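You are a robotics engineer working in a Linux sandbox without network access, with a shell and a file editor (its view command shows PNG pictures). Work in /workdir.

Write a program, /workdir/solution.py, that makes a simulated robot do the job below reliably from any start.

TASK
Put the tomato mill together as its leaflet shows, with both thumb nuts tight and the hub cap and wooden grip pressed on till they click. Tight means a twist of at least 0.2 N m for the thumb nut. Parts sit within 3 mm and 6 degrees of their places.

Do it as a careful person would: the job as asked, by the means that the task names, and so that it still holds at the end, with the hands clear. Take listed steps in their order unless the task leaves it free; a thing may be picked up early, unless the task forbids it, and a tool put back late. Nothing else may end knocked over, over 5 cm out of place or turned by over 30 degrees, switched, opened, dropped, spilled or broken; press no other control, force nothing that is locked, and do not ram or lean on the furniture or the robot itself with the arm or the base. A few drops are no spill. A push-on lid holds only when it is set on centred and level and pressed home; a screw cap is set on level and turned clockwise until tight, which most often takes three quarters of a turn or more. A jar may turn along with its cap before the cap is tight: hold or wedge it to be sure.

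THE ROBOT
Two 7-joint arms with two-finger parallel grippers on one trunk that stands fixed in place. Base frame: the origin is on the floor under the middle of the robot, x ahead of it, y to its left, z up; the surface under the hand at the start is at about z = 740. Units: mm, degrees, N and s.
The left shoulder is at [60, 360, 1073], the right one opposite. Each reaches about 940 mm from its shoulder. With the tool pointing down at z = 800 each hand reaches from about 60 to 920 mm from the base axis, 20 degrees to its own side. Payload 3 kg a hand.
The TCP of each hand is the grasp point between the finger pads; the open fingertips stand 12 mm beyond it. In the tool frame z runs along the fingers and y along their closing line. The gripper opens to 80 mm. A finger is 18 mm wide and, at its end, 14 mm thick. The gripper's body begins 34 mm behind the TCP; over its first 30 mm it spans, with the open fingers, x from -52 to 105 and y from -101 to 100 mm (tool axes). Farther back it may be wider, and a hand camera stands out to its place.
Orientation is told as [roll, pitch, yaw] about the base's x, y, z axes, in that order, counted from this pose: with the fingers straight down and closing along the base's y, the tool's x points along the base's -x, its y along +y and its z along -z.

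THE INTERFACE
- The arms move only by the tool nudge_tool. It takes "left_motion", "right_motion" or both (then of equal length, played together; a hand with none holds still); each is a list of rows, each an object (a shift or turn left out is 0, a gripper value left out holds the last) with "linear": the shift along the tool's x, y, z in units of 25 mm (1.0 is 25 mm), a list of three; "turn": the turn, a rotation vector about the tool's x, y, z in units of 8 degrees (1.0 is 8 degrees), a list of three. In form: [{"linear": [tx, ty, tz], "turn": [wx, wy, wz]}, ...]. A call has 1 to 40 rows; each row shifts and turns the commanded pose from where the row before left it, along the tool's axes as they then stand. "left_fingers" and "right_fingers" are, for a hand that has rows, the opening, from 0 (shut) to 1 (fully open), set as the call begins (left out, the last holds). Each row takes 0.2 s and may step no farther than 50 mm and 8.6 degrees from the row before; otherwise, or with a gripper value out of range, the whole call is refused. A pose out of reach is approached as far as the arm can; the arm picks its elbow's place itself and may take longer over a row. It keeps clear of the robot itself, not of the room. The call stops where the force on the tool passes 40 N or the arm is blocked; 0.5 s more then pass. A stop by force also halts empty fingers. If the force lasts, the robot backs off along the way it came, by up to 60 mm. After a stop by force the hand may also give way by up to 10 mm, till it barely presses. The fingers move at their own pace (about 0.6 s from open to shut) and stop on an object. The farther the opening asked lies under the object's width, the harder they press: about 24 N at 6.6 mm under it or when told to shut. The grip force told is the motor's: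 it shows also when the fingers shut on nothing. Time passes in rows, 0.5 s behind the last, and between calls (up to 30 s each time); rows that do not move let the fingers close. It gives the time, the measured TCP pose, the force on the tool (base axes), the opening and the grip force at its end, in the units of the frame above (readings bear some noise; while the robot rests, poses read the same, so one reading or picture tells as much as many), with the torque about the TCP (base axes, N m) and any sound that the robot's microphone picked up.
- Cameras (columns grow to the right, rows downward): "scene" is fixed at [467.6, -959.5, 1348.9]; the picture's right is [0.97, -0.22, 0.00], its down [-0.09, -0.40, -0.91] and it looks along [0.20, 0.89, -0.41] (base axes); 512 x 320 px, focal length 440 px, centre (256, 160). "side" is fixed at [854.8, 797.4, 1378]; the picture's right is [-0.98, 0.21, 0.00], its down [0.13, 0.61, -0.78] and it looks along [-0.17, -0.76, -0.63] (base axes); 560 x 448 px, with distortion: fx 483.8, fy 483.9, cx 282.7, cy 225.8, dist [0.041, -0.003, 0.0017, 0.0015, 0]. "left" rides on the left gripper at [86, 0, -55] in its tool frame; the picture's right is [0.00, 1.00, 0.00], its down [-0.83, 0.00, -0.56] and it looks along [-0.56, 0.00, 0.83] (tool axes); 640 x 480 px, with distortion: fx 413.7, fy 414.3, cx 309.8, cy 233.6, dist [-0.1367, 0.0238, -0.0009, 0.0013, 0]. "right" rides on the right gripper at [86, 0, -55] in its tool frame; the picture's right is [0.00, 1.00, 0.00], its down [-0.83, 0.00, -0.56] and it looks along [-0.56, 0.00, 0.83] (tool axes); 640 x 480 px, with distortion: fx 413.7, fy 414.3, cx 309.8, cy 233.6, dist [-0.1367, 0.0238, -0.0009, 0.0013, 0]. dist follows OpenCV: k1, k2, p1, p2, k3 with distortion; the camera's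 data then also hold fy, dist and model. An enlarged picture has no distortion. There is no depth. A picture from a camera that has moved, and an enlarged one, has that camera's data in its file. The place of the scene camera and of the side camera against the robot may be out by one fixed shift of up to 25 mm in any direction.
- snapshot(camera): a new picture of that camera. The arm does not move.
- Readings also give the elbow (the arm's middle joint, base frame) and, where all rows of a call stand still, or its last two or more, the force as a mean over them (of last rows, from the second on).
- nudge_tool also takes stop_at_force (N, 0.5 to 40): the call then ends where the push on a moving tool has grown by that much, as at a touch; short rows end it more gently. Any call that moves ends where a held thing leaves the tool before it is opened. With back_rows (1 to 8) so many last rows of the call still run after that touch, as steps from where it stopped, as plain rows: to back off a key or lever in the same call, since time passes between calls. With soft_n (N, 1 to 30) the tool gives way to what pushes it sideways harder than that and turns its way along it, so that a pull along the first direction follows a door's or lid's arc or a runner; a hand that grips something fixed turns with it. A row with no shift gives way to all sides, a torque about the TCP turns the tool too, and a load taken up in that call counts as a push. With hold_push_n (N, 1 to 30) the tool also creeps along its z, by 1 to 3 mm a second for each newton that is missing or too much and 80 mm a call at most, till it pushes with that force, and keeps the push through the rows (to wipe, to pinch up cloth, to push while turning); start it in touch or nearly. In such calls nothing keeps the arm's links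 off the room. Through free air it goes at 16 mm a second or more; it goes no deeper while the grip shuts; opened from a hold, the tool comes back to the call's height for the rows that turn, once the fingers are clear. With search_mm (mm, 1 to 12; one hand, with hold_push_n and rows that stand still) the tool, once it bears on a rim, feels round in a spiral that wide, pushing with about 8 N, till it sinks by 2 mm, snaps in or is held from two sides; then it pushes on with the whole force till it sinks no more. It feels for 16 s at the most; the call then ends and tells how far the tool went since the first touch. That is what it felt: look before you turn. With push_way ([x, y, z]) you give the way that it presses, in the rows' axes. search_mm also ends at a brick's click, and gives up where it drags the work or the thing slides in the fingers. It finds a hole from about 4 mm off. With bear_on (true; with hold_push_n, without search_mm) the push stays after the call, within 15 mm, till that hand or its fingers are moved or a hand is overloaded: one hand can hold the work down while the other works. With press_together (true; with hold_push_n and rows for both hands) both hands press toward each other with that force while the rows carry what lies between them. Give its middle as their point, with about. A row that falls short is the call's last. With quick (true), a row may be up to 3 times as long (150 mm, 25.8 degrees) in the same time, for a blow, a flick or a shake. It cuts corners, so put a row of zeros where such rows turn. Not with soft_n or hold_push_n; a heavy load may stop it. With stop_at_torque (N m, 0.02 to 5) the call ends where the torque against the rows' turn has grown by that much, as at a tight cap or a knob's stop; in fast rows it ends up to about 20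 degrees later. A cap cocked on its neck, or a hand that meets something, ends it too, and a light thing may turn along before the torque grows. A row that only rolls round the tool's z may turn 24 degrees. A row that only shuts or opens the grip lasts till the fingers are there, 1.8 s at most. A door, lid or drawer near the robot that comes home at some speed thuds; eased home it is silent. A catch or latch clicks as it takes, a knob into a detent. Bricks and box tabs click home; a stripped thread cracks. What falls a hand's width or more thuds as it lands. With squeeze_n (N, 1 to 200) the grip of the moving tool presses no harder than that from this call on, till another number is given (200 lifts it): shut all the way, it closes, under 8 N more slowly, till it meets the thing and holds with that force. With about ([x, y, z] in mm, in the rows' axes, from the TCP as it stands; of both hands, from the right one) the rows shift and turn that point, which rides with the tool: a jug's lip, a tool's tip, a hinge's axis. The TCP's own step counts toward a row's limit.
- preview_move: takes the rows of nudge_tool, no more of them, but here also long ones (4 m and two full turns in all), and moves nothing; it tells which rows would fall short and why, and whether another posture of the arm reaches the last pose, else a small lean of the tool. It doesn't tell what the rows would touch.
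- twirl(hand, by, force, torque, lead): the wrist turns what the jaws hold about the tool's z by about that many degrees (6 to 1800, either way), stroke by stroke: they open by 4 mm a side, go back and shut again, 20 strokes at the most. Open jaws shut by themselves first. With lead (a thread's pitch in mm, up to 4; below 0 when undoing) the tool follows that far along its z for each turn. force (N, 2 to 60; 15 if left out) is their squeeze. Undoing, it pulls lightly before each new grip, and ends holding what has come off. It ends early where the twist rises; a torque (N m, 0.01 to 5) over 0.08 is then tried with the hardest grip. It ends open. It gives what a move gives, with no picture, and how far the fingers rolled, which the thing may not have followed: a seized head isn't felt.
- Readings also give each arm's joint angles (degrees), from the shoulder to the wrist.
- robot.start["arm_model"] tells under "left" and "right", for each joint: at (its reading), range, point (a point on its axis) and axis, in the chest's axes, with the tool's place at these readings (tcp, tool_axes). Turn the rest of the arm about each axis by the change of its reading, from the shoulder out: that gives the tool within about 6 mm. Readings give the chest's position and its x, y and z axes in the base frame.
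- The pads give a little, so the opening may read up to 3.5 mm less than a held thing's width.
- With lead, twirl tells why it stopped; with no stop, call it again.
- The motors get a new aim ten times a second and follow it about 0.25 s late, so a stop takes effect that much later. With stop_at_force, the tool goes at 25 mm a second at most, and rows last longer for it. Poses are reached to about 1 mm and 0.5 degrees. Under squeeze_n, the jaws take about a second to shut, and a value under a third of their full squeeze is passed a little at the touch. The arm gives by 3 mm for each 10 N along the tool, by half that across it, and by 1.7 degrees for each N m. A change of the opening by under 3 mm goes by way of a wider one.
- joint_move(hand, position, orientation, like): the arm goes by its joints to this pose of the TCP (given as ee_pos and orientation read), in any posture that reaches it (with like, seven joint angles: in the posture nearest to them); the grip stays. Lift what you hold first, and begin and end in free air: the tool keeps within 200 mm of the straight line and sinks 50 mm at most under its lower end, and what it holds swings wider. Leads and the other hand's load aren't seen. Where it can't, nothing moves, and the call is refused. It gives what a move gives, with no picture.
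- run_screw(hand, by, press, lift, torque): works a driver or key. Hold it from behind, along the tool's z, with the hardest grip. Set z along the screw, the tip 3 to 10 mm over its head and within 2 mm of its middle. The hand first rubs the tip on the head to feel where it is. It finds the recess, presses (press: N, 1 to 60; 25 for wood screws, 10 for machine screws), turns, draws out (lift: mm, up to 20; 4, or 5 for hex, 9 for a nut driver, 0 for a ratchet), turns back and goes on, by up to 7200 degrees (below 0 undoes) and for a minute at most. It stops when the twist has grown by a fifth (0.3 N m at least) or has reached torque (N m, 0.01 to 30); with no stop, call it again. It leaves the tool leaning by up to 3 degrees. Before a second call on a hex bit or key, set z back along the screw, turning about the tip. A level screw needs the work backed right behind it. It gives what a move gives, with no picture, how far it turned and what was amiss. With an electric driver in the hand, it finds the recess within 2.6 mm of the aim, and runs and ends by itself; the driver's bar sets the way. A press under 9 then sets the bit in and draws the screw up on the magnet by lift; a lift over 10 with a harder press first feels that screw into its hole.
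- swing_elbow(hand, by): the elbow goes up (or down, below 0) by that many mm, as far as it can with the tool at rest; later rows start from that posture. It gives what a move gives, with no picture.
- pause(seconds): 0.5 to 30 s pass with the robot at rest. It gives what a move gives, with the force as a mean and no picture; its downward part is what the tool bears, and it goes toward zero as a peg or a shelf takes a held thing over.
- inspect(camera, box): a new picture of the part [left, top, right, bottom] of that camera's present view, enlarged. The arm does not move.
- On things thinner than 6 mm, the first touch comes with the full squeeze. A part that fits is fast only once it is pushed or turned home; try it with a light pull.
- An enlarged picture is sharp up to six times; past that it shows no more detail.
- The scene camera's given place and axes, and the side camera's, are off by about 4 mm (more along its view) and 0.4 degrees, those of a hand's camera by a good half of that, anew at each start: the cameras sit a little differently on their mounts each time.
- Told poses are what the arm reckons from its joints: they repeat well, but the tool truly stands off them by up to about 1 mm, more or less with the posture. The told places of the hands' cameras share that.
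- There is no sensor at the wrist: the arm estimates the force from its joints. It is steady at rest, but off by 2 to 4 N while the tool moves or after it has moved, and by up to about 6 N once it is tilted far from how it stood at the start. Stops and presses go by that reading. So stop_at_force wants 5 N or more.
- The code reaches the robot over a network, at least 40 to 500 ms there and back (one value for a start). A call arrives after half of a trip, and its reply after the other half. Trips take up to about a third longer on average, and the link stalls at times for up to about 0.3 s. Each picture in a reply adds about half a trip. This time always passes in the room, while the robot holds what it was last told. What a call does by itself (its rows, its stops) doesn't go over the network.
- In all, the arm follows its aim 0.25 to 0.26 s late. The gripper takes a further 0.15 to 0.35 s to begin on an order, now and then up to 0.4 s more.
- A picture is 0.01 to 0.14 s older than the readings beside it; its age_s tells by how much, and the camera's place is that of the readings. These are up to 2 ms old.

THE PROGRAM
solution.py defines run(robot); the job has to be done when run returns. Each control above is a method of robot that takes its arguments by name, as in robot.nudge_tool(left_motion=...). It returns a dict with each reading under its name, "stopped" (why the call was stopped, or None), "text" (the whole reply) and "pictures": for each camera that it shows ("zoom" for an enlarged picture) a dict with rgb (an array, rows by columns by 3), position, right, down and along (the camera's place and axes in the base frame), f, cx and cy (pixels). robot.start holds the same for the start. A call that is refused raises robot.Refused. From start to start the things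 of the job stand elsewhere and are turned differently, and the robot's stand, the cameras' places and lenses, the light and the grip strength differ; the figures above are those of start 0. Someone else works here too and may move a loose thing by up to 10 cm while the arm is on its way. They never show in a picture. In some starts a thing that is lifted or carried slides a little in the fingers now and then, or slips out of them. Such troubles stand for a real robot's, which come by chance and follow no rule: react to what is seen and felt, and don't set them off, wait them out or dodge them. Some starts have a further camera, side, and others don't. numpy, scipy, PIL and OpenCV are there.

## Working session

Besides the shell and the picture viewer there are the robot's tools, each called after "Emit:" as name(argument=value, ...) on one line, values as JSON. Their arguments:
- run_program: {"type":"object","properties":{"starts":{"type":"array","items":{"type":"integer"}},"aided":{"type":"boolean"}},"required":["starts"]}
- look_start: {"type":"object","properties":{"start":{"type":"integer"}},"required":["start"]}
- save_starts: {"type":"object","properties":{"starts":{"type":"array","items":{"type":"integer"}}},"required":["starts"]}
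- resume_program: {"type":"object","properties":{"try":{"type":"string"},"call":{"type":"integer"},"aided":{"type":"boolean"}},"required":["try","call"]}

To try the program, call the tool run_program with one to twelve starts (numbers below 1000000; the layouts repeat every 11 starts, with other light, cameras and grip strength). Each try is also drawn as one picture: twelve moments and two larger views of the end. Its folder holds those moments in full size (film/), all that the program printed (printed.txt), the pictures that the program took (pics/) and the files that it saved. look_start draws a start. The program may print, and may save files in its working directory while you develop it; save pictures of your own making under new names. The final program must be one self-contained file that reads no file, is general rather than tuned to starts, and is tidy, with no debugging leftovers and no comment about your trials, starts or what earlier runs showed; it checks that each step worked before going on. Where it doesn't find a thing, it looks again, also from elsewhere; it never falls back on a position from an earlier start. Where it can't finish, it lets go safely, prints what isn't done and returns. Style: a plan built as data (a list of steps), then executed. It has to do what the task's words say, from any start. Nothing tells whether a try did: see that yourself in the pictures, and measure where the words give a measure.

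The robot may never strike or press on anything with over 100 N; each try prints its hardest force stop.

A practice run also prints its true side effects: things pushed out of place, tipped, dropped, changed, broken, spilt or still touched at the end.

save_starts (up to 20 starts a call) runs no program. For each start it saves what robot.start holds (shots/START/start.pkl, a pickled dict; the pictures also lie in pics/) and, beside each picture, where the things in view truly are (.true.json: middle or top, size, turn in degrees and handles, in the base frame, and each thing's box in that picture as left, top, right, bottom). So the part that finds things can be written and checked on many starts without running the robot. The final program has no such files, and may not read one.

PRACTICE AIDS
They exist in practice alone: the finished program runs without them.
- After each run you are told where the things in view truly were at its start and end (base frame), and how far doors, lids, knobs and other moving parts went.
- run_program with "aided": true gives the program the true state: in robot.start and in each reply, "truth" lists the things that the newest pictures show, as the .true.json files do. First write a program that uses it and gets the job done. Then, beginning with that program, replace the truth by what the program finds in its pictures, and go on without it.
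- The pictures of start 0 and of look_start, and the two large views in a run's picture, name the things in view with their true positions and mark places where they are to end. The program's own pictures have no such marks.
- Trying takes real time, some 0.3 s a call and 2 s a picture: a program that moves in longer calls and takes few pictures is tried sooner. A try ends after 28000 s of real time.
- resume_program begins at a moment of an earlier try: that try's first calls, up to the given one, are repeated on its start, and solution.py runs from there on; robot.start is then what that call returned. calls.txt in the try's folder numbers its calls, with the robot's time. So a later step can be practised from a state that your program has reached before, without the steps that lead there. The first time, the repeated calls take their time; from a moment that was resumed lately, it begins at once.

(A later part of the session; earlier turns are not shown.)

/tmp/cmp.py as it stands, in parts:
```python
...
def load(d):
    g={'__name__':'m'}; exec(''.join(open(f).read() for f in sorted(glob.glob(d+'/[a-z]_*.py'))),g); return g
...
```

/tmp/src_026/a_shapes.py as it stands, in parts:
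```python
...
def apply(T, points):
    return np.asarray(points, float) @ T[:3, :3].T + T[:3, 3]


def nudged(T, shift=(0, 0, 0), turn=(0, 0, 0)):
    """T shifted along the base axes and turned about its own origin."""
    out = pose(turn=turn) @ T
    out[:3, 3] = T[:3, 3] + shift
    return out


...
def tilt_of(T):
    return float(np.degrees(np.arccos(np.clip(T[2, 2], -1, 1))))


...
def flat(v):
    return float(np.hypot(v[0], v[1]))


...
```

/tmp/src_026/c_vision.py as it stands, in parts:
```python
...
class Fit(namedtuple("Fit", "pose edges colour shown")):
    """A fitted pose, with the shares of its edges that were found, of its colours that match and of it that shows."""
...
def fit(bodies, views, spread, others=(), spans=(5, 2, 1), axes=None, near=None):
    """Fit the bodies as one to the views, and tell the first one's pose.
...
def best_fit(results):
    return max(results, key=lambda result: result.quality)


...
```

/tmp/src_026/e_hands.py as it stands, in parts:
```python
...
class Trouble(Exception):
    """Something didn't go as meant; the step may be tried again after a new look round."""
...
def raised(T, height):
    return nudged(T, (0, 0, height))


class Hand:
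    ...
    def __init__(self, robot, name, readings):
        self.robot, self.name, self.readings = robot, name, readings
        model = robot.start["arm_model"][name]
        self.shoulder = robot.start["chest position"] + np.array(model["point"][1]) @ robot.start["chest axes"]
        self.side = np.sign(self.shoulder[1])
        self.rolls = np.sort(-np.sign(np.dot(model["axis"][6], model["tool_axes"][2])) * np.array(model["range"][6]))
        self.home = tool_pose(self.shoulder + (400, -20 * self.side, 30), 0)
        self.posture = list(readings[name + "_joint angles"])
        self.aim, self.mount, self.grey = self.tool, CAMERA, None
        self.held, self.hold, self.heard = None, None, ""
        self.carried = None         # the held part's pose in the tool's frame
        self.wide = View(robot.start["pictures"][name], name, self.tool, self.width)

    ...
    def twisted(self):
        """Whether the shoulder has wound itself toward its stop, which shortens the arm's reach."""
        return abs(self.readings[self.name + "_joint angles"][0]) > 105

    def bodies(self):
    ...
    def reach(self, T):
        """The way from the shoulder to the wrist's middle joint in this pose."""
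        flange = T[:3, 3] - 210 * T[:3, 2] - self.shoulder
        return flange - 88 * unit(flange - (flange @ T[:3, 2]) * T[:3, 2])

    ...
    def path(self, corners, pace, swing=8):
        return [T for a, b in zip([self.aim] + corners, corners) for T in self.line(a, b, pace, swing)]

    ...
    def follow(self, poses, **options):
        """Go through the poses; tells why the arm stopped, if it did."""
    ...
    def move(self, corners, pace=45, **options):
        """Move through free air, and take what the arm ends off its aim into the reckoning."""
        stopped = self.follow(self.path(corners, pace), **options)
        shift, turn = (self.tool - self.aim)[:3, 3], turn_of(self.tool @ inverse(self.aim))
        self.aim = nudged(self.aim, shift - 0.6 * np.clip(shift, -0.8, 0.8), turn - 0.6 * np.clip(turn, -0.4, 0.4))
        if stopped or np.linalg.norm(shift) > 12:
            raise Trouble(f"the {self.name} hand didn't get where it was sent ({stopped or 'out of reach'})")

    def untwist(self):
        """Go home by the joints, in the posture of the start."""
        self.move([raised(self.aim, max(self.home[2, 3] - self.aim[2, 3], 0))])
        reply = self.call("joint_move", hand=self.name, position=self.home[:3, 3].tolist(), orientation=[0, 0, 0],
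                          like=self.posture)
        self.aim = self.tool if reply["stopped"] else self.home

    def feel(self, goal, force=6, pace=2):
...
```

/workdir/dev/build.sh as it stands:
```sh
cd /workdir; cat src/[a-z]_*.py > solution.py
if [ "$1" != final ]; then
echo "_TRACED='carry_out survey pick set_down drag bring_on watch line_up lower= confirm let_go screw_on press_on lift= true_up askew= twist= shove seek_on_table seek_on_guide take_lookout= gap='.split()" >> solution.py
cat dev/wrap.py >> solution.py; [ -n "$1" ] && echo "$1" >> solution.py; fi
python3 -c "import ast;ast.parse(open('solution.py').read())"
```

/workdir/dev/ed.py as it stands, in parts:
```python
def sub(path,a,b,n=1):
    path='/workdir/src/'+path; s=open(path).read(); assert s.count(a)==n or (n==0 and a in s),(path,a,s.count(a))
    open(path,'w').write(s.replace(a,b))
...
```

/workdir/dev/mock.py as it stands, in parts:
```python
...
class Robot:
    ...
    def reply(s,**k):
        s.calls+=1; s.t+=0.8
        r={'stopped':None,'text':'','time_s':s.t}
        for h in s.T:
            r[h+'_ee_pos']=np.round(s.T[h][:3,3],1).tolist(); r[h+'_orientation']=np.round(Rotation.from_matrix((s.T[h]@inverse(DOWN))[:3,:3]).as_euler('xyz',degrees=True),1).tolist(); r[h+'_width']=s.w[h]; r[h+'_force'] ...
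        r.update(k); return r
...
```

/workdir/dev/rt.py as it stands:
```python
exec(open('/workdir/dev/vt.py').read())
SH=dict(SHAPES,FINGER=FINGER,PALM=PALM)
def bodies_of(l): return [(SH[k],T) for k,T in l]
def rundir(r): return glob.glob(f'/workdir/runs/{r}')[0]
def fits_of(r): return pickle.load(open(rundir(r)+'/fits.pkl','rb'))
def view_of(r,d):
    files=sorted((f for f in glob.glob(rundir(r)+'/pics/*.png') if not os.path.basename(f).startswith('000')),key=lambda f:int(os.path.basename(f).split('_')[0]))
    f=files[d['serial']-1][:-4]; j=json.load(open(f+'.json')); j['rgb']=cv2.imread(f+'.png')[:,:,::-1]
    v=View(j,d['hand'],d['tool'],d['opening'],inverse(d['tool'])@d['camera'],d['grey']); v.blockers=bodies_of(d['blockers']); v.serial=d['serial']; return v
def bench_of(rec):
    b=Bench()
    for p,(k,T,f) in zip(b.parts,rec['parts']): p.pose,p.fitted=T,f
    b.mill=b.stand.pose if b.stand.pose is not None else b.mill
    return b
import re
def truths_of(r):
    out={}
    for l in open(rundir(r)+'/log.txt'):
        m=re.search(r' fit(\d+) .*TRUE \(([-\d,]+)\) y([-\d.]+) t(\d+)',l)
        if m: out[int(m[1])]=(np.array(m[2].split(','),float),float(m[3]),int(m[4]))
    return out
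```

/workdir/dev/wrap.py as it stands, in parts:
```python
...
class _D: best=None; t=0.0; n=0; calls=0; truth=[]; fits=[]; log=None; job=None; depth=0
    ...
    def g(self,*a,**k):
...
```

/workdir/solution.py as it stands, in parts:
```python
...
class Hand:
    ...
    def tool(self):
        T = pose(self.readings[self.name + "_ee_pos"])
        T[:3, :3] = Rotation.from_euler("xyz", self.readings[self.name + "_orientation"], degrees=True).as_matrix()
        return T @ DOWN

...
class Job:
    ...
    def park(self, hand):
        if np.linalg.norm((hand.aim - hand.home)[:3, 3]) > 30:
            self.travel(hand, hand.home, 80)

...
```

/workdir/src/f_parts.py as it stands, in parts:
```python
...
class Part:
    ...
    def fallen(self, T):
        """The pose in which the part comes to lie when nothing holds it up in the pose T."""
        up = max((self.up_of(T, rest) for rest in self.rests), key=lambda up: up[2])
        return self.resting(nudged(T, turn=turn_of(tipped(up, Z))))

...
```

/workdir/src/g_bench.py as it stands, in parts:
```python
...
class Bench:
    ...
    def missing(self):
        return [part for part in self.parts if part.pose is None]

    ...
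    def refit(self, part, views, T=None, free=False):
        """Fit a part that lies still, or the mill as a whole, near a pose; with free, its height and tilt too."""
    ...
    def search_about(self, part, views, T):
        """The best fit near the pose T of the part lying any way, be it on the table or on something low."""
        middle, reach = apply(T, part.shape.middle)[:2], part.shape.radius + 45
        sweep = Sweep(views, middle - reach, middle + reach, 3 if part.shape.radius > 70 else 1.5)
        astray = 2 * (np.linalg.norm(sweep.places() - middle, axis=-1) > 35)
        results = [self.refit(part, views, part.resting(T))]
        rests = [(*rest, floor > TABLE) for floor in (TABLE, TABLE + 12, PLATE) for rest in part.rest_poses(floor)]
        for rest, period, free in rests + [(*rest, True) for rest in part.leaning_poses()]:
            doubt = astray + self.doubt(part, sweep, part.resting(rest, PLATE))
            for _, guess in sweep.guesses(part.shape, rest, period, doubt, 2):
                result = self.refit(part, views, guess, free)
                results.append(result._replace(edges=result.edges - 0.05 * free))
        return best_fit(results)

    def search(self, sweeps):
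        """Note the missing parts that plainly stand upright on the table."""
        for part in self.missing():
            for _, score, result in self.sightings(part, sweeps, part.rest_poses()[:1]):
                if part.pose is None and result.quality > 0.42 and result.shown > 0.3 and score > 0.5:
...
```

```bash
cd /workdir; awk '$1>=440 && $1<=570' runs/028_start19/log.txt | cut -c1-215 | grep -v "search_about" ; awk '$1>=460 && $1<=465' runs/028_start19/log.txt | grep search_about | sed 's/.*crank \[/[/' | sort -k2 -r | head -6 | cut -c1-200;  awk '$1>=540 && $1<=547' runs/028_start19/log.txt | grep search_about | sed 's/.*crank \[.*\] e/e/' | sort -k1 -r | head -6 | cut -c1-200
```

```text
 440.9 #173    . l 4 {'stop_at_force': 14} (611.5,49.7,782.1) (-21.5,-28.6,-27.9) F (1.4,1.0,-1.3)  w 13.5   
 440.9 #173    < lift (1.0)
 440.9 #174   fit380 see_held  crank ['l41'] e0.64 c0.90 s0.56 d (0.4,-0.5,-0.7) (0.1,-0.6,-0.8) mid (630.2,26.9,762.3) y135.9 t157.0 TRUE (630,26,762) y137.0 t155 z(737,787)
 440.9 #174   turn see_held crank e0.75 c0.90 s0.98 y137.8 t157.0 TRUE (630,26,762) y137.0 t155 z(737,787)
 440.9 #174  > set_down left 
 447.0 #175   . l 21  (631.3,66.9,820.6) (0.0,63.0,-92.7) F (1.4,0.6,0.0)  w 13.5 J(61,68,-33,66,-18,91,-50)  
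 448.1 #176   . l 1  (632.4,66.1,816.9) (0.1,62.9,-92.6) F (0.7,1.1,0.0)  w 13.5   
 450.5 #177   . l 7 {'stop_at_force': 6} (631.9,66.2,804.8) (0.1,62.9,-92.6) F (0.6,1.2,0.9)  w 13.5   
 450.5 #177   > let_go left
 452.3 #178    . l 2 {'left_fingers': 0.34} (632.0,66.2,804.8) (0.1,62.9,-92.6) F (0.9,1.8,2.1)  w 26.7   
 454.3 #179    . l 5  (630.8,49.8,839.9) (0.1,62.9,-92.6) F (2.3,-1.1,0.6)  w 26.7   
 454.3 #179  > seek_on_table crank 
 454.3 #179   > take_lookout left  
 457.1 #181    . l 3  (631.1,49.6,954.3) (0.2,62.9,-92.6) F (0.5,1.0,0.8)  w 26.7   
 462.6 #182    . l 18 {'left_fingers': 1.0} (539.7,100.0,954.3) (0.1,-14.1,-28.3) F (1.5,-0.5,0.8)  w 79.7 J(72,6,-43,137,8,25,-6)  
 464.6 #183    . l 2  (539.2,100.2,895.9) (0.2,-14.0,-28.4) F (0.4,1.0,0.7)  w 79.7   
 464.6 #183    < take_lookout (1.0)
 464.6 #184   fit383 refit turned_best crank ['l42'] e0.35 c0.91 s0.98 d (1.9,-1.3,0.0) (-0.0,0.0,-0.9) mid (632.6,49.7,754.0) y-93.6 t0.0 TRUE (632,57,754) y-91.0 t0 z(740,768)
 464.6 #185  > pick crank left
 478.7 #186   . l 2  (539.1,100.4,954.5) (0.3,-14.0,-28.5) F (0.7,0.0,0.0)  w 79.7   
 482.9 #187   . l 16 {'left_fingers': 0.34} (618.2,17.9,954.9) (-7.3,43.0,-98.8) F (0.9,0.4,0.2)  w 27.0 J(62,50,-33,70,-10,92,-60)  
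 482.9 #188   fit473 refit recheck crank ['l43'] e0.31 c0.90 s1.00 d (-1.3,-2.0,-0.0) (-0.0,0.1,2.6) mid (618.8,59.9,749.9) y-91.1 t174.3 TRUE (632,57,754) y-91.0 t0 z(740,768)
 485.3 #189   . l 4  (619.4,17.6,804.0) (-7.2,43.1,-98.6) F (0.0,-0.6,1.2)  w 27.0   
 485.3 #190   fit478 refit look_close crank ['l44'] e0.28 c0.90 s1.00 d (2.5,-0.6,0.0) (-0.0,-0.3,2.0) mid (622.5,61.4,749.9) y-91.7 t174.7 TRUE (632,57,754) y-91.0 t0 z(740,768)
 485.3 #190   TROUBLE the crank can't be seen where last found
 485.3 #190  > survey crank
 487.6 #191   . l 4  (619.1,17.9,955.7) (-7.2,42.8,-98.7) F (-0.4,0.3,0.7)  w 27.0   
 492.3 #192   . l 19 {'left_fingers': 1.0} (640.7,299.6,1039.8) (0.1,7.9,-0.1) F (0.4,-0.8,1.8)  w 79.7 J(54,20,-54,105,17,72,-6)  
 495.1 #194   . l 6 {'left_fingers': 1.0} (640.1,130.4,1039.7) (0.0,8.2,0.0) F (0.2,-0.6,1.3)  w 79.7   
 499.0 #196   . l 8 {'left_fingers': 1.0} (461.4,338.5,1102.9) (-0.2,0.2,-0.1) F (0.3,-0.4,1.9)  w 79.7 J(55,-39,-44,140,-27,72,26)  
 502.8 #197   . r 10 {'right_fingers': 1.0} (640.3,-21.7,1039.7) (-0.1,8.1,-0.2) F (0.5,0.6,-0.3)  w 79.7 J(24,28,7,83,1,76,30)  
 506.3 #199   . r 6 {'right_fingers': 1.0} (639.9,-189.0,1039.0) (-0.2,8.1,-0.2) F (0.0,-0.6,-1.8)  w 79.7   
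 506.3 #200   sightings492 crank (639,52,751) t89 m0.76 sc0.86 q0.39 | (638,60,750) t91 m0.75 sc0.85 q0.39 | (638,43,750) t90 m0.72 sc0.83 q0.37 TRUE (632,57,754) y-91.0 t0 z(740,768)
 506.3 #200   > seek_on_table crank  
 540.0 #201    . r 7 {'right_fingers': 1.0} (460.7,-339.6,1102.4) (-0.1,-0.1,0.1) F (-0.2,-1.4,0.2)  w 79.7   
 540.0 #201    > take_lookout left  
 544.3 #203     . l 11 {'left_fingers': 1.0} (540.6,102.9,954.5) (-0.1,-13.9,-28.2) F (1.3,-0.8,0.6)  w 79.7 J(89,9,-60,137,16,26,-12)  
 546.4 #204     . l 2  (541.8,101.6,897.9) (-0.1,-13.9,-28.2) F (1.3,0.1,1.2)  w 79.7   
 546.4 #204     < take_lookout (1.0)
 546.4 #205    fit493 refit turned_best crank ['l49'] e0.40 c0.91 s0.93 d (-4.1,-0.9,-0.1) (0.4,0.7,-3.7) mid (635.8,50.3,750.5) y85.1 t90.2 TRUE (632,57,754) y-91.0 t0 z(740,768)
 546.4 #205  > seek_on_table crank 
 546.4 #205   > take_lookout left  
 565.5 #207    . l 2  (541.6,101.7,954.9) (-0.1,-13.9,-28.2) F (0.5,-0.1,0.5)  w 79.7   
 566.8 #208    . l 2 {'left_fingers': 1.0} (539.8,106.0,955.5) (0.4,-13.9,-27.8) F (1.8,-0.7,0.0)  w 79.7   
 568.1 #209    . l 2  (540.0,108.4,896.3) (-0.2,-14.4,-27.8) F (0.8,-0.7,1.1)  w 79.7   
 568.1 #209    < take_lookout (1.0)
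 568.1 #210   fit583 refit turned_best crank ['l50'] e0.69 c0.91 s0.97 d (1.1,-0.2,0.0) (-0.0,0.0,-0.6) mid (633.0,58.6,754.1) y-92.0 t0.0 TRUE (632,57,754) y-91.0 t0 z(740,768)
 568.1 #210  RIGHTED crank
 568.1 #210 > carry_out grip
 568.1 #210  > pick grip right
['l42'] e0.57 c0.91 s0.95 d (1.1,-1.0,-1.9) (2.4,5.1,2.2) mid (619.2,62.0,749.9) y-93.7 t174.4 TRUE (632,57,754) y-91.0 t0 z(740,768)
['l42'] e0.55 c0.91 s0.95 d (3.1,-1.1,-0.4) (4.4,4.0,1.5) mid (623.0,63.5,763.8) y-87.4 t6.0 TRUE (632,57,754) y-91.0 t0 z(740,768)
['l42'] e0.52 c0.91 s0.96 d (1.3,1.5,0.4) (2.6,-4.3,-0.3) mid (621.7,58.5,746.8) y-103.0 t165.3 TRUE (632,57,754) y-91.0 t0 z(740,768)
['l42'] e0.51 c0.92 s0.95 d (2.5,0.6,0.7) (-0.0,-3.0,-2.1) mid (613.6,70.6,759.4) y-82.1 t170.7 TRUE (632,57,754) y-91.0 t0 z(740,768)
['l42'] e0.50 c0.91 s0.72 d (-0.3,-1.2,0.8) (1.1,0.6,3.3) mid (617.8,35.0,763.1) y-34.1 t93.0 TRUE (632,57,754) y-91.0 t0 z(740,768)
['l42'] e0.47 c0.92 s0.93 d (0.0,-0.2,-0.9) (1.2,-3.8,-2.1) mid (621.3,46.4,747.0) y105.5 t162.5 TRUE (632,57,754) y-91.0 t0 z(740,768)
e0.59 c0.88 s0.98 d (1.3,0.2,-1.3) (0.2,-9.4,2.3) mid (632.1,58.9,755.0) y-91.4 t2.7 TRUE (632,57,754) y-91.0 t0 z(740,768)
e0.55 c0.88 s0.99 d (-2.4,0.2,0.5) (-0.0,0.0,2.4) mid (632.1,58.8,754.5) y-91.3 t0.0 TRUE (632,57,754) y-91.0 t0 z(740,768)
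e0.54 c0.88 s0.98 d (0.0,-0.9,-2.2) (0.7,2.2,2.3) mid (632.1,59.0,753.9) y-90.2 t9.8 TRUE (632,57,754) y-91.0 t0 z(740,768)
e0.48 c0.89 s0.92 d (0.5,1.4,-2.6) (1.8,0.8,0.7) mid (639.9,58.7,751.1) y89.4 t78.8 TRUE (632,57,754) y-91.0 t0 z(740,768)
e0.48 c0.88 s1.00 d (0.4,-0.2,-1.3) (6.4,0.9,-3.2) mid (631.8,59.6,757.3) y-91.9 t5.6 TRUE (632,57,754) y-91.0 t0 z(740,768)
e0.47 c0.88 s0.94 d (0.6,2.2,-2.2) (-1.9,1.0,2.1) mid (624.4,58.8,747.2) y88.9 t101.0 TRUE (632,57,754) y-91.0 t0 z(740,768)
```

```bash
cd /workdir; grep -v "^ *[0-9.]* #[0-9]* *\. " runs/028_start13/log.txt | grep -v "refit search_about\|see_held\|lift\|take_lookout\|let_go\|recheck" | cut -c1-200 | sed -n 2,135p | grep -v "either_way  \|look_close"
```

```text
   1.9 #1  > survey stand
  14.2 #10   search: missing []
  14.2 #11  > pick bridge left
  49.0 #22  > set_down left 
  60.7 #28  > drag  
  91.3 #43   fit20 refit turned_best stand ['l10'] e0.59 c0.79 s0.91 d (-0.6,-0.7,-0.2) (-0.0,0.0,1.1) mid (769.3,113.7,827.8) y-90.1 t0.0 TRUE (769,114,828) y-90.0 t0 z(740,916)
  91.3 #43 > carry_out cap
  91.3 #43  > pick cap right
 103.9 #48   fit33 refit either_way cap ['r12'] e0.65 c0.70 s0.96 d (-0.9,-0.8,-0.0) (0.0,0.0,-0.0) mid (685.1,-118.3,747.0) y180.0 t180.0 TRUE (686,-118,747) y-97.0 t0 z(740,754)
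 124.0 #58  DROP cap from (715,-133,859) tilt 97
 132.3 #61  > survey cap
 147.1 #70   sightings51 cap (718,-117,747) t0 m0.98 sc0.92 q0.71 | (718,-117,747) t179 m0.77 sc0.74 q0.55 | (718,-116,750) t90 m0.71 sc0.77 q0.42 TRUE (718,-118,747) y-84.0 t0 z(740,754)
 147.1 #70   > seek_on_table cap  
 158.3 #74    fit52 refit turned_best cap ['r18'] e0.88 c0.65 s0.89 d (0.1,-0.7,0.0) (0.0,0.0,0.0) mid (718.1,-117.9,747.0) y0.0 t0.0 TRUE (718,-118,747) y-84.0 t0 z(740,754)
 158.3 #74    fit53 refit either_way cap ['r18'] e0.57 c0.63 s0.83 d (-2.2,-0.7,-0.0) (0.0,-0.0,0.0) mid (716.0,-118.6,747.0) y-180.0 t180.0 TRUE (718,-118,747) y-84.0 t0 z(740,754)
 158.3 #74  > seek_on_table cap 
 162.6 #79   fit55 refit turned_best cap ['r19'] e0.87 c0.66 s0.89 d (0.4,1.4,0.1) (-0.0,-0.0,0.0) mid (718.6,-116.5,747.1) y0.0 t0.0 TRUE (718,-118,747) y-84.0 t0 z(740,754)
 162.6 #79   fit56 refit either_way cap ['r19'] e0.55 c0.64 s0.83 d (-2.1,-0.7,0.0) (0.0,-0.0,0.0) mid (716.4,-117.2,747.0) y-180.0 t180.0 TRUE (718,-118,747) y-84.0 t0 z(740,754)
 162.6 #79  RIGHTED cap
 162.6 #79 > carry_out nut
 162.6 #79  > pick nut left
 174.0 #83   JOINT_MOVE right (460.1,-340.0,1102.8) (2,-27,1,141,1,66,2) None
 182.8 #88   fit66 refit either_way nut ['l21'] e0.42 c0.87 s0.99 d (0.9,0.2,0.1) (-0.0,-0.0,-0.0) mid (600.5,16.1,747.1) y180.0 t180.0 TRUE (599,16,747) y-23.0 t0 z(740,754)
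 190.7 #95  preview left left hand would fall short: row 3, 4 (row 3: joint 2, 5 at its end (1 is at the shoulder); short by 13.0 mm and 7.0 degrees; another posture of the arm reaches the last pose)
 190.7 #96  preview left left hand would fall short: row 5 (row 5: joint 5, 7 at its end (1 is at the shoulder); short by 112.0 mm and 1.0 degrees; another posture of the arm reaches the last pose)
 204.4 #100  DROP nut from (640,197,893) tilt 125
 207.9 #102  > survey nut
 225.4 #111   sightings84 nut (697,197,753) t90 m0.70 sc0.66 q0.51 | (699,200,747) t0 m0.57 sc0.65 q0.31 | (701,201,747) t179 m0.50 sc0.56 q0.26 TRUE (697,197,753) y148.0 t90 z(736,770)
 225.4 #111   > seek_on_table nut  
 239.1 #116    fit85 refit turned_best nut ['l27'] e0.65 c0.79 s0.74 d (-0.1,0.6,-0.0) (-0.0,-0.0,-0.1) mid (696.9,197.7,753.5) y61.5 t90.4 TRUE (697,197,753) y148.0 t90 z(736,770)
 239.1 #116  > pick cup left
 262.2 #127  > set_down left 
 272.4 #133  > shove nut left
 308.9 #148   > seek_on_table nut  
 312.6 #152    fit99 refit turned_best nut ['l33'] e0.76 c0.82 s0.72 d (0.0,0.7,0.0) (-0.3,0.1,15.7) mid (637.2,214.7,753.4) y87.6 t90.3 TRUE (636,215,754) y165.0 t90 z(735,772)
 312.6 #153  > pick nut left
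 332.1 #164  > set_down left 
 341.2 #169  > seek_on_table nut 
 349.1 #174   fit109 refit turned_best nut ['l37'] e0.88 c0.84 s0.84 d (4.6,0.5,0.0) (0.0,-0.0,0.0) mid (645.6,261.5,747.0) y-105.6 t0.0 TRUE (645,260,747) y-136.0 t0 z(740,754)
 349.1 #174   fit110 refit either_way nut ['l37'] e0.46 c0.85 s0.85 d (4.3,-0.8,0.3) (-0.0,-0.0,0.0) mid (649.9,260.7,747.3) y74.4 t180.0 TRUE (645,260,747) y-136.0 t0 z(740,754)
 349.1 #174  > seek_on_table nut 
 355.5 #179   fit112 refit turned_best nut ['l38'] e0.85 c0.81 s0.87 d (-0.2,1.4,-0.1) (-0.0,0.0,-0.0) mid (627.0,81.9,746.9) y-0.0 t0.0 TRUE (627,81,747) y-5.0 t0 z(740,754)
 355.5 #179   fit113 refit either_way nut ['l38'] e0.48 c0.85 s0.89 d (3.8,-2.2,0.2) (0.0,-0.0,-0.0) mid (630.8,79.8,747.2) y180.0 t180.0 TRUE (627,81,747) y-5.0 t0 z(740,754)
 355.5 #179  RIGHTED nut
 355.5 #179 > carry_out crank
 355.5 #179  NO FLIP HOLD
 355.5 #179 > carry_out grip
 355.5 #179  > pick grip right
 368.1 #185   fit116 refit either_way grip ['r40'] e0.59 c0.69 s0.85 d (-2.2,0.1,-0.3) (0.0,0.0,-0.0) mid (870.7,-172.6,757.5) y180.0 t180.0 TRUE (872,-173,758) y-89.0 t0 z(740,776)
 390.0 #195  DROP grip from (663,25,803) tilt 109
 408.2 #200  JOINT_MOVE right (460.5,-339.7,1102.8) (2,-27,1,141,0,66,2) None
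 409.4 #201  > survey grip
 422.1 #210   sightings134 grip (717,3,753) t88 m0.82 sc0.83 q0.53 | (709,1,770) t91 m0.52 sc0.57 q0.30 | (718,1,758) t0 m0.46 sc0.49 q0.27 TRUE (718,2,752) y92.0 t90 z(737,767)
 422.1 #210   > seek_on_table grip  
 438.4 #215    fit135 refit turned_best grip ['l46'] e0.80 c0.80 s0.86 d (0.2,-0.6,-0.1) (-0.1,0.5,-1.6) mid (717.3,2.3,752.7) y177.5 t89.4 TRUE (718,2,752) y92.0 t90 z(737,767)
 438.4 #215  > pick spindle right
 473.2 #227  > set_down right 
 485.6 #233  > pick crank left
 508.9 #245  > set_down left 
 524.2 #251  > pick cap right
 538.3 #257   fit163 refit either_way cap ['r54'] e0.60 c0.73 s0.92 d (-1.7,0.1,0.1) (-0.0,-0.0,0.0) mid (717.7,-118.0,747.1) y-180.0 t180.0 TRUE (718,-118,747) y-84.0 t0 z(740,754)
 546.2 #263  > set_down right 
 557.0 #269  > shove grip right
 599.3 #284   > seek_on_table grip  
 604.0 #288    fit174 refit turned_best grip ['r58'] e0.78 c0.71 s0.88 d (-0.7,-0.4,-0.1) (0.0,-0.5,-0.9) mid (700.9,-56.5,752.6) y175.9 t89.5 TRUE (702,-56,752) y91.0 t90 z(737,767)
 604.0 #288  > pick grip right
 651.0 #299  > set_down right 
 664.0 #306  preview left left hand would fall short: row 3, 4, 5 (row 3: the arm would meet the other arm; short by 161.0 mm and 22.0 degrees; no clear posture reaches the last pose from here; it doe
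 664.0 #307  preview left left hand would fall short: row 3, 4, 5 (row 3: the arm would meet the other arm; short by 161.0 mm and 22.0 degrees; no clear posture reaches the last pose from here; it doe
 664.0 #307  > pick grip right
 679.9 #318  > set_down right 
 692.4 #323  > seek_on_table grip 
 700.4 #328   fit196 refit turned_best grip ['r65'] e0.91 c0.66 s0.88 d (2.2,-0.8,-0.2) (0.0,-0.0,-0.0) mid (693.2,-39.8,757.6) y-59.0 t0.0 TRUE (692,-40,758) y-73.0 t0 z(740,776)
 700.4 #328   fit197 refit either_way grip ['r65'] e0.53 c0.66 s0.88 d (-2.4,-1.1,-0.3) (0.0,0.0,-0.0) mid (690.8,-40.9,757.5) y121.0 t180.0 TRUE (692,-40,758) y-73.0 t0 z(740,776)
 700.4 #328  RIGHTED grip
 700.4 #328 > carry_out sieve
 700.4 #331  > pick sieve right
 719.7 #342  > set_down right 
 731.4 #349  > pick sieve right
 764.2 #364  DROP sieve from (731,-129,864) tilt 128
 778.5 #369  JOINT_MOVE right (459.7,-339.4,1103.4) (2,-27,1,142,1,66,2) None
 779.7 #370  > survey sieve
 792.1 #379   sightings227 sieve (793,-170,751) t0 m0.85 sc0.94 q0.48 | (788,-174,751) t153 m0.75 sc0.83 q0.41 | (784,-166,769) t0 m0.65 sc0.74 q0.34 TRUE (793,-173,750) y-70.0 t0 z(740,761)
 792.1 #379   > seek_on_table sieve  
 804.3 #383    fit228 refit turned_best sieve ['r76'] e0.61 c0.87 s0.95 d (1.7,-1.9,0.1) (0.0,0.0,0.0) mid (794.7,-172.4,750.6) y0.0 t0.0 TRUE (793,-173,750) y-70.0 t0 z(740,761)
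 804.3 #383   sightings229 spring (645,139,750) t89 m0.58 sc0.67 q0.29 | (642,142,768) t90 m0.54 sc0.53 q0.38 | (610,-199,768) t90 m0.54 sc0.58 q0.32 TRUE (986,-94,751) y-174.0 t90 z(738,764)
 804.3 #383   > seek_on_table spring  
 817.1 #389    fit230 refit turned_best spring ['l77'] e0.31 c0.87 s0.45 d (3.6,3.3,0.1) (-0.2,0.2,-1.8) mid (648.4,142.5,750.4) y38.4 t89.6 TRUE (986,-94,751) y-174.0 t90 z(738,764)
 817.1 #389   > seek_on_table spring  
 827.0 #395    fit244 refit turned_best spring ['r78'] e0.15 c0.26 s0.66 d (-4.7,-1.4,-0.1) (-0.0,-0.9,-0.0) mid (605.6,-200.6,767.4) y179.5 t91.4 TRUE (986,-94,751) y-174.0 t90 z(738,764)
 827.0 #395   > seek_on_table spring  
 835.7 #401    fit255 refit turned_best spring ['l79'] e0.27 c0.92 s0.40 d (0.2,-1.1,0.0) (0.0,0.1,-3.3) mid (593.7,154.0,750.1) y-30.3 t90.1 TRUE (986,-94,751) y-174.0 t90 z(738,764)
 862.5 #411   sightings281 spring (762,349,750) t89 m0.46 sc0.52 q0.25 | (734,220,751) t88 m0.46 sc0.50 q0.26 | (620,142,750) t90 m0.45 sc0.46 q0.29 TRUE (986,-94,751) y-174.0 t90 z(738,764)
 862.5 #411   > seek_on_table spring  
 878.8 #416    fit282 refit turned_best spring ['l84'] e0.31 c0.90 s0.43 d (2.3,0.4,-0.0) (0.0,-0.0,-2.1) mid (764.1,349.8,750.0) y-9.9 t89.9 TRUE (986,-94,751) y-174.0 t90 z(738,764)
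 878.8 #416   > seek_on_table spring  
 885.8 #421    fit294 refit turned_best spring ['l85'] e0.34 c0.91 s0.68 d (1.6,-0.8,0.0) (0.0,-0.2,-4.6) mid (735.6,220.6,750.5) y1.0 t89.2 TRUE (986,-94,751) y-174.0 t90 z(738,764)
 885.8 #421   > seek_on_table spring  
 898.5 #426     JOINT_MOVE left (460.2,340.1,1103.1) (2,-27,1,141,1,66,2) None
 903.1 #429    fit301 refit turned_best spring ['l86'] e0.17 c0.90 s0.64 d (-4.1,-1.7,-0.1) (0.0,-0.0,-0.9) mid (616.0,140.3,749.7) y-77.1 t90.7 TRUE (986,-94,751) y-174.0 t90 z(738,764)
 903.1 #429  > seek_on_table sieve 
 914.0 #435   fit314 refit turned_best sieve ['r87'] e0.61 c0.88 s0.94 d (0.2,0.0,0.1) (0.0,-0.0,0.0) mid (794.9,-172.4,750.6) y0.0 t0.0 TRUE (793,-173,750) y-70.0 t0 z(740,761)
 914.0 #435  RIGHTED sieve
```

```bash
cd /workdir; cat runs/*/log.txt | grep -o "STOP .*" | sed 's/row [0-9]*/row N/; s/(left hand)\|(right hand)//; s/[0-9.]\+/N/g; s/HEARD.*//' | cut -c1-130 | sort | uniq -c | sort -rn | head -20; cat runs/*/log.txt | grep "REFUSED" | cut -c1-250 | head
```

```text
    400 STOP stopped in row N : the force on the tool changed by as much as was asked; the commanded pose now li 
    289 STOP stopped in row N : the force on the tool changed by as much as was asked; the commanded pose now l 
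    131 STOP None
     52 STOP stopped in row N : the torque grew by the amount asked; the commanded pose is now the measured one 
     41 STOP stopped in row N : the force on the tool changed by as much as was asked; the commanded pose now  
     31 STOP the twist at the wrist rose to the torque asked for
     18 STOP stopped in row N : the held thing left the tool; the commanded pose is now the measured one 
      2 STOP stopped in row N : the arm was blocked (forearm on something outside); the commanded pose is now t 
      2 STOP it turns too hard, or the strokes slip, at about N N m
      1 STOP stopped in row N : the force on the tool passed its limit at N N (the readings are from after the  
      1 STOP stopped in row N : the arm was blocked (hand on something outside); the commanded pose is now the  
      1 STOP stopped in row N : the arm was blocked (arm near the other arm); the commanded pose is now the meas 
 715.4 #415    REFUSED nudge_tool left row 1 steps farther than a row can; nothing moved
```

```bash
cd /workdir; grep -l REFUSED runs/*/log.txt; grep -h -B3 REFUSED runs/*/log.txt | cut -c1-220; python3 - <<'E'
exec(open('dev/ed.py').read())
sub('e_hands.py','''        self.held, self.hold, self.heard = None, None, ""
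''','''        self.held, self.hold, self.heard, self.fell_short = None, None, "", False
''')
sub('e_hands.py','''        """Whether the shoulder has wound itself toward its stop, which shortens the arm's reach."""
        return abs(self.readings[self.name + "_joint angles"][0]) > 105
''','''        """Whether the arm has wound itself toward its stops, which shortens its reach."""
        return self.fell_short or abs(self.readings[self.name + "_joint angles"][0]) > 105
''')
sub('e_hands.py','''        if stopped or np.linalg.norm(shift) > 12:
''','''        self.fell_short = not stopped and max(np.linalg.norm(shift), np.linalg.norm(turn)) > 12
        if stopped or self.fell_short:
''')
sub('e_hands.py','''        self.move([raised(self.aim, max(self.home[2, 3] - self.aim[2, 3], 0))])
''','''        if self.follow(self.path([raised(self.aim, max(self.home[2, 3] - self.aim[2, 3], 0))], 45)):
            raise Trouble(f"the {self.name} hand can't rise")
        self.aim = self.tool
''')
sub('e_hands.py','''        self.aim = self.tool if reply["stopped"] else self.home
''','''        self.aim, self.fell_short = self.tool if reply["stopped"] else self.home, False
''')
sub('g_bench.py','''                results.append(result._replace(edges=result.edges - 0.05 * free))
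        return best_fit(results)
''','''                results.append(result._replace(edges=result.edges - 0.05 * free))
        for result in sorted(results, key=lambda result: -result.quality)[:4]:
            seen, T = apply(result.pose, part.shape.middle), part.fallen(result.pose)
            sight, lying = seen - views[0].eye, apply(T, part.shape.middle)
            results.append(self.refit(part, views, nudged(T, seen - lying + sight * (lying - seen)[2] / sight[2])))
        return best_fit(results)
''')
sub('g_bench.py','''        """The best fit near the pose T of the part lying any way, be it on the table or on something low."""
''','''        """The best fit near the pose T of the part lying any way, be it on the table or on something low.

        The likeliest ones are also tried flat on the table, farther along the line of sight.
        """
''')
E
export OMP_NUM_THREADS=1 OPENBLAS_NUM_THREADS=1; cat > /tmp/sb.py <<'E'
exec(open('/workdir/dev/rt.py').read())
# replay every recorded search_about with its own views
for r in sys.argv[1:]:
    F=fits_of(r); TR=truths_of(r); rec=None; i=0; n=0
    while i<len(F):
        f=F[i]
        if f['who']=='search': rec=f
        elif f['up']=='search_about' and rec:
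            j=i
            while j<len(F) and F[j].get('up')=='search_about' and F[j]['t']==f['t'] and F[j]['views'][0]['serial']==f['views'][0]['serial']: j+=1
            kind=f['bodies'][0][0]; tr=TR.get(i) or TR.get(i-1)
            b=bench_of(rec); part=next((p for p in b.missing() if p.kind==kind),None) or next(p for p in b.parts if p.kind==kind); part.pose=None
            views=[view_of(r,d) for d in f['views']]; old=max((Fit(*g['result']) for g in F[i:j]),key=lambda x:x.quality)
            if tr is not None and flat(apply(old.pose,part.shape.middle)-tr[0])<45:
                rs=[Fit(*g['result']) for g in F[i:j]]; rs=[x._replace(edges=x.edges-.05*(g['spread'][2]==3)) for x,g in zip(rs,F[i:j])]; old=best_fit(rs)
                for result in sorted(rs,key=lambda x:-x.quality)[:4]:
                    seen,T=apply(result.pose,part.shape.middle),part.fallen(result.pose); sight,lying=seen-views[0].eye,apply(T,part.shape.middle)
                    rs.append(fit([(part.shape,nudged(T,seen-lying+sight*(lying-seen)[2]/sight[2]))],views,(3,3,.4,.05,.05,5*(part.period>0)) if abs(T[2,2])>.999 else (3,3,.4,1.5,1.5,5),bodies_of(f['others'])))
                new=best_fit(rs); d=lambda x:'%s t%d q%.2f'%(apply(x.pose,part.shape.middle).round(),tilt_of(x.pose),x.quality)
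                print(r,i,kind,len(views),'old',d(old),'| new',d(new) if new is not old else '=','| TRUE',tr[0],tr[2],flush=True)
            i=j-1
        i+=1
E
python3 /tmp/sb.py 028_start19 026_start20 024_start16 024_start3 025_start9 026_start21 026_start22 026_start23 026_start24 026_start25
```

```text
runs/018_start8/log.txt
 709.2 #414   . l 2  (775.0,118.3,1006.6) (-0.1,0.2,-19.1) F (-0.9,-0.6,-0.2) w 19.7  
 709.2 #414   > lower spring 
 715.4 #415    . l 39 {'stop_at_force': 6} (775.0,118.7,958.1) (-0.1,0.3,-19.1) F (-0.1,-1.2,1.1) w 19.7 STOP stopped in row 27 (left hand): the force on the tool changed by as much as was asked; the commanded pose now l
 715.4 #415    REFUSED nudge_tool left row 1 steps farther than a row can; nothing moved
028_start19 109 crank 5 old [631.  25. 750.] t155 q0.50 | new = | TRUE [630.  26. 748.] 157
028_start19 384 crank 1 old [619.  62. 750.] t174 q0.52 | new [633.  58. 754.] t0 q0.68 | TRUE [632.  57. 754.] 0
028_start19 494 crank 5 old [632.  59. 754.] t0 q0.55 | new [632.  59. 755.] t0 q0.55 | TRUE [632.  57. 754.] 0
028_start19 605 grip 5 old [685. -55. 753.] t88 q0.38 | new [685. -55. 753.] t88 q0.38 | TRUE [687. -55. 758.] 67
026_start20 26 bridge 5 old [659.  55. 752.] t24 q0.66 | new = | TRUE [660.  55. 751.] 24
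026_start20 368 bridge 1 old [635.  61. 773.] t80 q0.61 | new = | TRUE [663.  56. 750.] 20
026_start20 424 bridge 5 old [661.  56. 752.] t19 q0.66 | new = | TRUE [663.  56. 750.] 20
026_start20 483 bridge 1 old [655.  65. 756.] t3 q0.55 | new [665.  56. 746.] t0 q0.78 | TRUE [665.  56. 746.] 0
025_start9 263 sleeve 5 old [587. 137. 750.] t89 q0.60 | new = | TRUE [587. 137. 750.] 90
025_start9 401 spring 5 old [599.  35. 750.] t89 q0.40 | new [599.  35. 750.] t89 q0.40 | TRUE [599.  35. 751.] 90
026_start24 302 spring 5 old [ 887. -101.  760.] t0 q0.53 | new = | TRUE [ 886. -101.  760.] 0
026_start25 28 bowl 5 old [888. 350. 765.] t0 q0.44 | new [888. 350. 765.] t0 q0.44 | TRUE [885. 350. 765.] 0
```

```bash
cd /workdir; sed -n 58,64p runs/028_start16/calls.txt | cut -c1-160; sh dev/build.sh final; python3 - <<'E'
import pickle,numpy as np
s=pickle.load(open('/workdir/shots/16/start.pkl','rb'))
cam={n:{k:(v if k!='rgb' else None) for k,v in s['pictures'][n].items() if k!='truth'} for n in('left','right')}
tolist=lambda o:{k:tolist(v) for k,v in o.items()} if isinstance(o,dict) else np.asarray(o).tolist() if isinstance(o,(np.ndarray,list,tuple)) else o
extra=f'''
def run(robot):
    S={tolist(dict(arm_model=s['arm_model'],pictures=cam))!r}
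    for p in S['pictures'].values(): p['rgb']=np.zeros((480,640,3),np.uint8)
    robot.start.update(S); robot.start.update({{k:v for k,v in {tolist({k:s[k] for k in('chest position','chest axes')})!r}.items()}})
    job=Job(robot); job.right.posture={list(map(float,s['right_joint angles']))!r}
    for i in range(3):
        try:
            job.park(job.right); print('parked',job.right.tool[:3,3],job.right.readings['right_joint angles'],job.right.twisted); break
        except job.troubles as e: print(e,job.right.readings['right_joint angles'],job.right.twisted)
'''
open('/workdir/solution.py','a').write(extra)
E
```

```text
58 117.5 s nudge_tool
59 118.2 s nudge_tool
60 119.6 s nudge_tool
61 121.0 s nudge_tool
62 127.3 s nudge_tool
63 128.3 s nudge_tool
64 129.3 s nudge_tool
```

Emit:
resume_program(try="028_start16", call=61, aided=true)

```text
start 16: the program ran to its end; ended at 134 s after 4 calls; force stops 0; side effects: none; picture: runs/029_start16/film.png
truly, at the start (base frame, mm): mill stand middle [801.0, 99.0, 828.0], turned -93.0 degrees; catch cup middle [693.0, 340.0, 766.0], turned -108.0 degrees; mill bowl middle [877.0, 344.0, 765.0], turned -95.0 degrees; sieve disc middle [893.0, -89.0, 750.0], turned -79.0 degrees; paddle spindle middle [776.0, -67.0, 791.0], turned -90.0 degrees; steel spring middle [689.0, -164.0, 760.0], turned -99.0 degrees; bridge bar middle [698.0, 87.0, 746.0], turned -87.0 degrees; spacer sleeve middle [686.0, 207.0, 751.0], turned -97.0 degrees; spacer sleeve middle [625.0, 214.0, 751.0], turned -114.0 degrees; crank arm middle [597.0, -31.0, 754.0], turned -94.0 degrees; thumb nut middle [628.0, 71.0, 747.0], turned -8.0 degrees; thumb nut middle [593.0, 132.0, 747.0], turned -34.0 degrees;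 hub cap middle [608.0, -132.0, 747.0], turned -90.0 degrees; wooden grip middle [786.0, -136.0, 758.0], turned -117.0 degrees; drying rod middle [810.0, -249.0, 758.0], turned -90.0 degrees; drying rod middle [810.0, -276.0, 758.0], turned -90.0 degrees
truly, at the end (base frame, mm): mill stand middle [765.0, 105.0, 828.0], turned -92.0 degrees; catch cup middle [693.0, 340.0, 766.0], turned -108.0 degrees; mill bowl middle [877.0, 344.0, 765.0], turned -95.0 degrees; sieve disc middle [893.0, -89.0, 750.0], turned -79.0 degrees; paddle spindle middle [776.0, -67.0, 791.0], turned -90.0 degrees; steel spring middle [689.0, -164.0, 760.0], turned -99.0 degrees; bridge bar middle [661.0, -109.0, 746.0], turned -107.0 degrees; spacer sleeve middle [687.0, 215.0, 751.0], turned -97.0 degrees; spacer sleeve middle [625.0, 214.0, 751.0], turned -114.0 degrees; crank arm middle [597.0, -31.0, 754.0], turned -94.0 degrees; thumb nut middle [628.0, 71.0, 747.0], turned -8.0 degrees; thumb nut middle [593.0, 132.0, 747.0], turned -34.0 degrees; hub cap middle [686.0, 196.0, 747.0], turned 140.0 degrees; wooden grip middle [786.0, -136.0, 758.0], turned -117.0 degrees; notched rail middle [650.0, -530.0, 751.0], turned -90.0 degrees
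the right hand didn't get where it was sent (out of reach) [53.7, 4.0, -37.7, 115.5, -163.2, -33.0, 111.0] True
parked [ 460.4 -339.9 1103. ] [2.5, -27.3, 0.4, 141.5, 0.1, 65.6, 2.9] False
```

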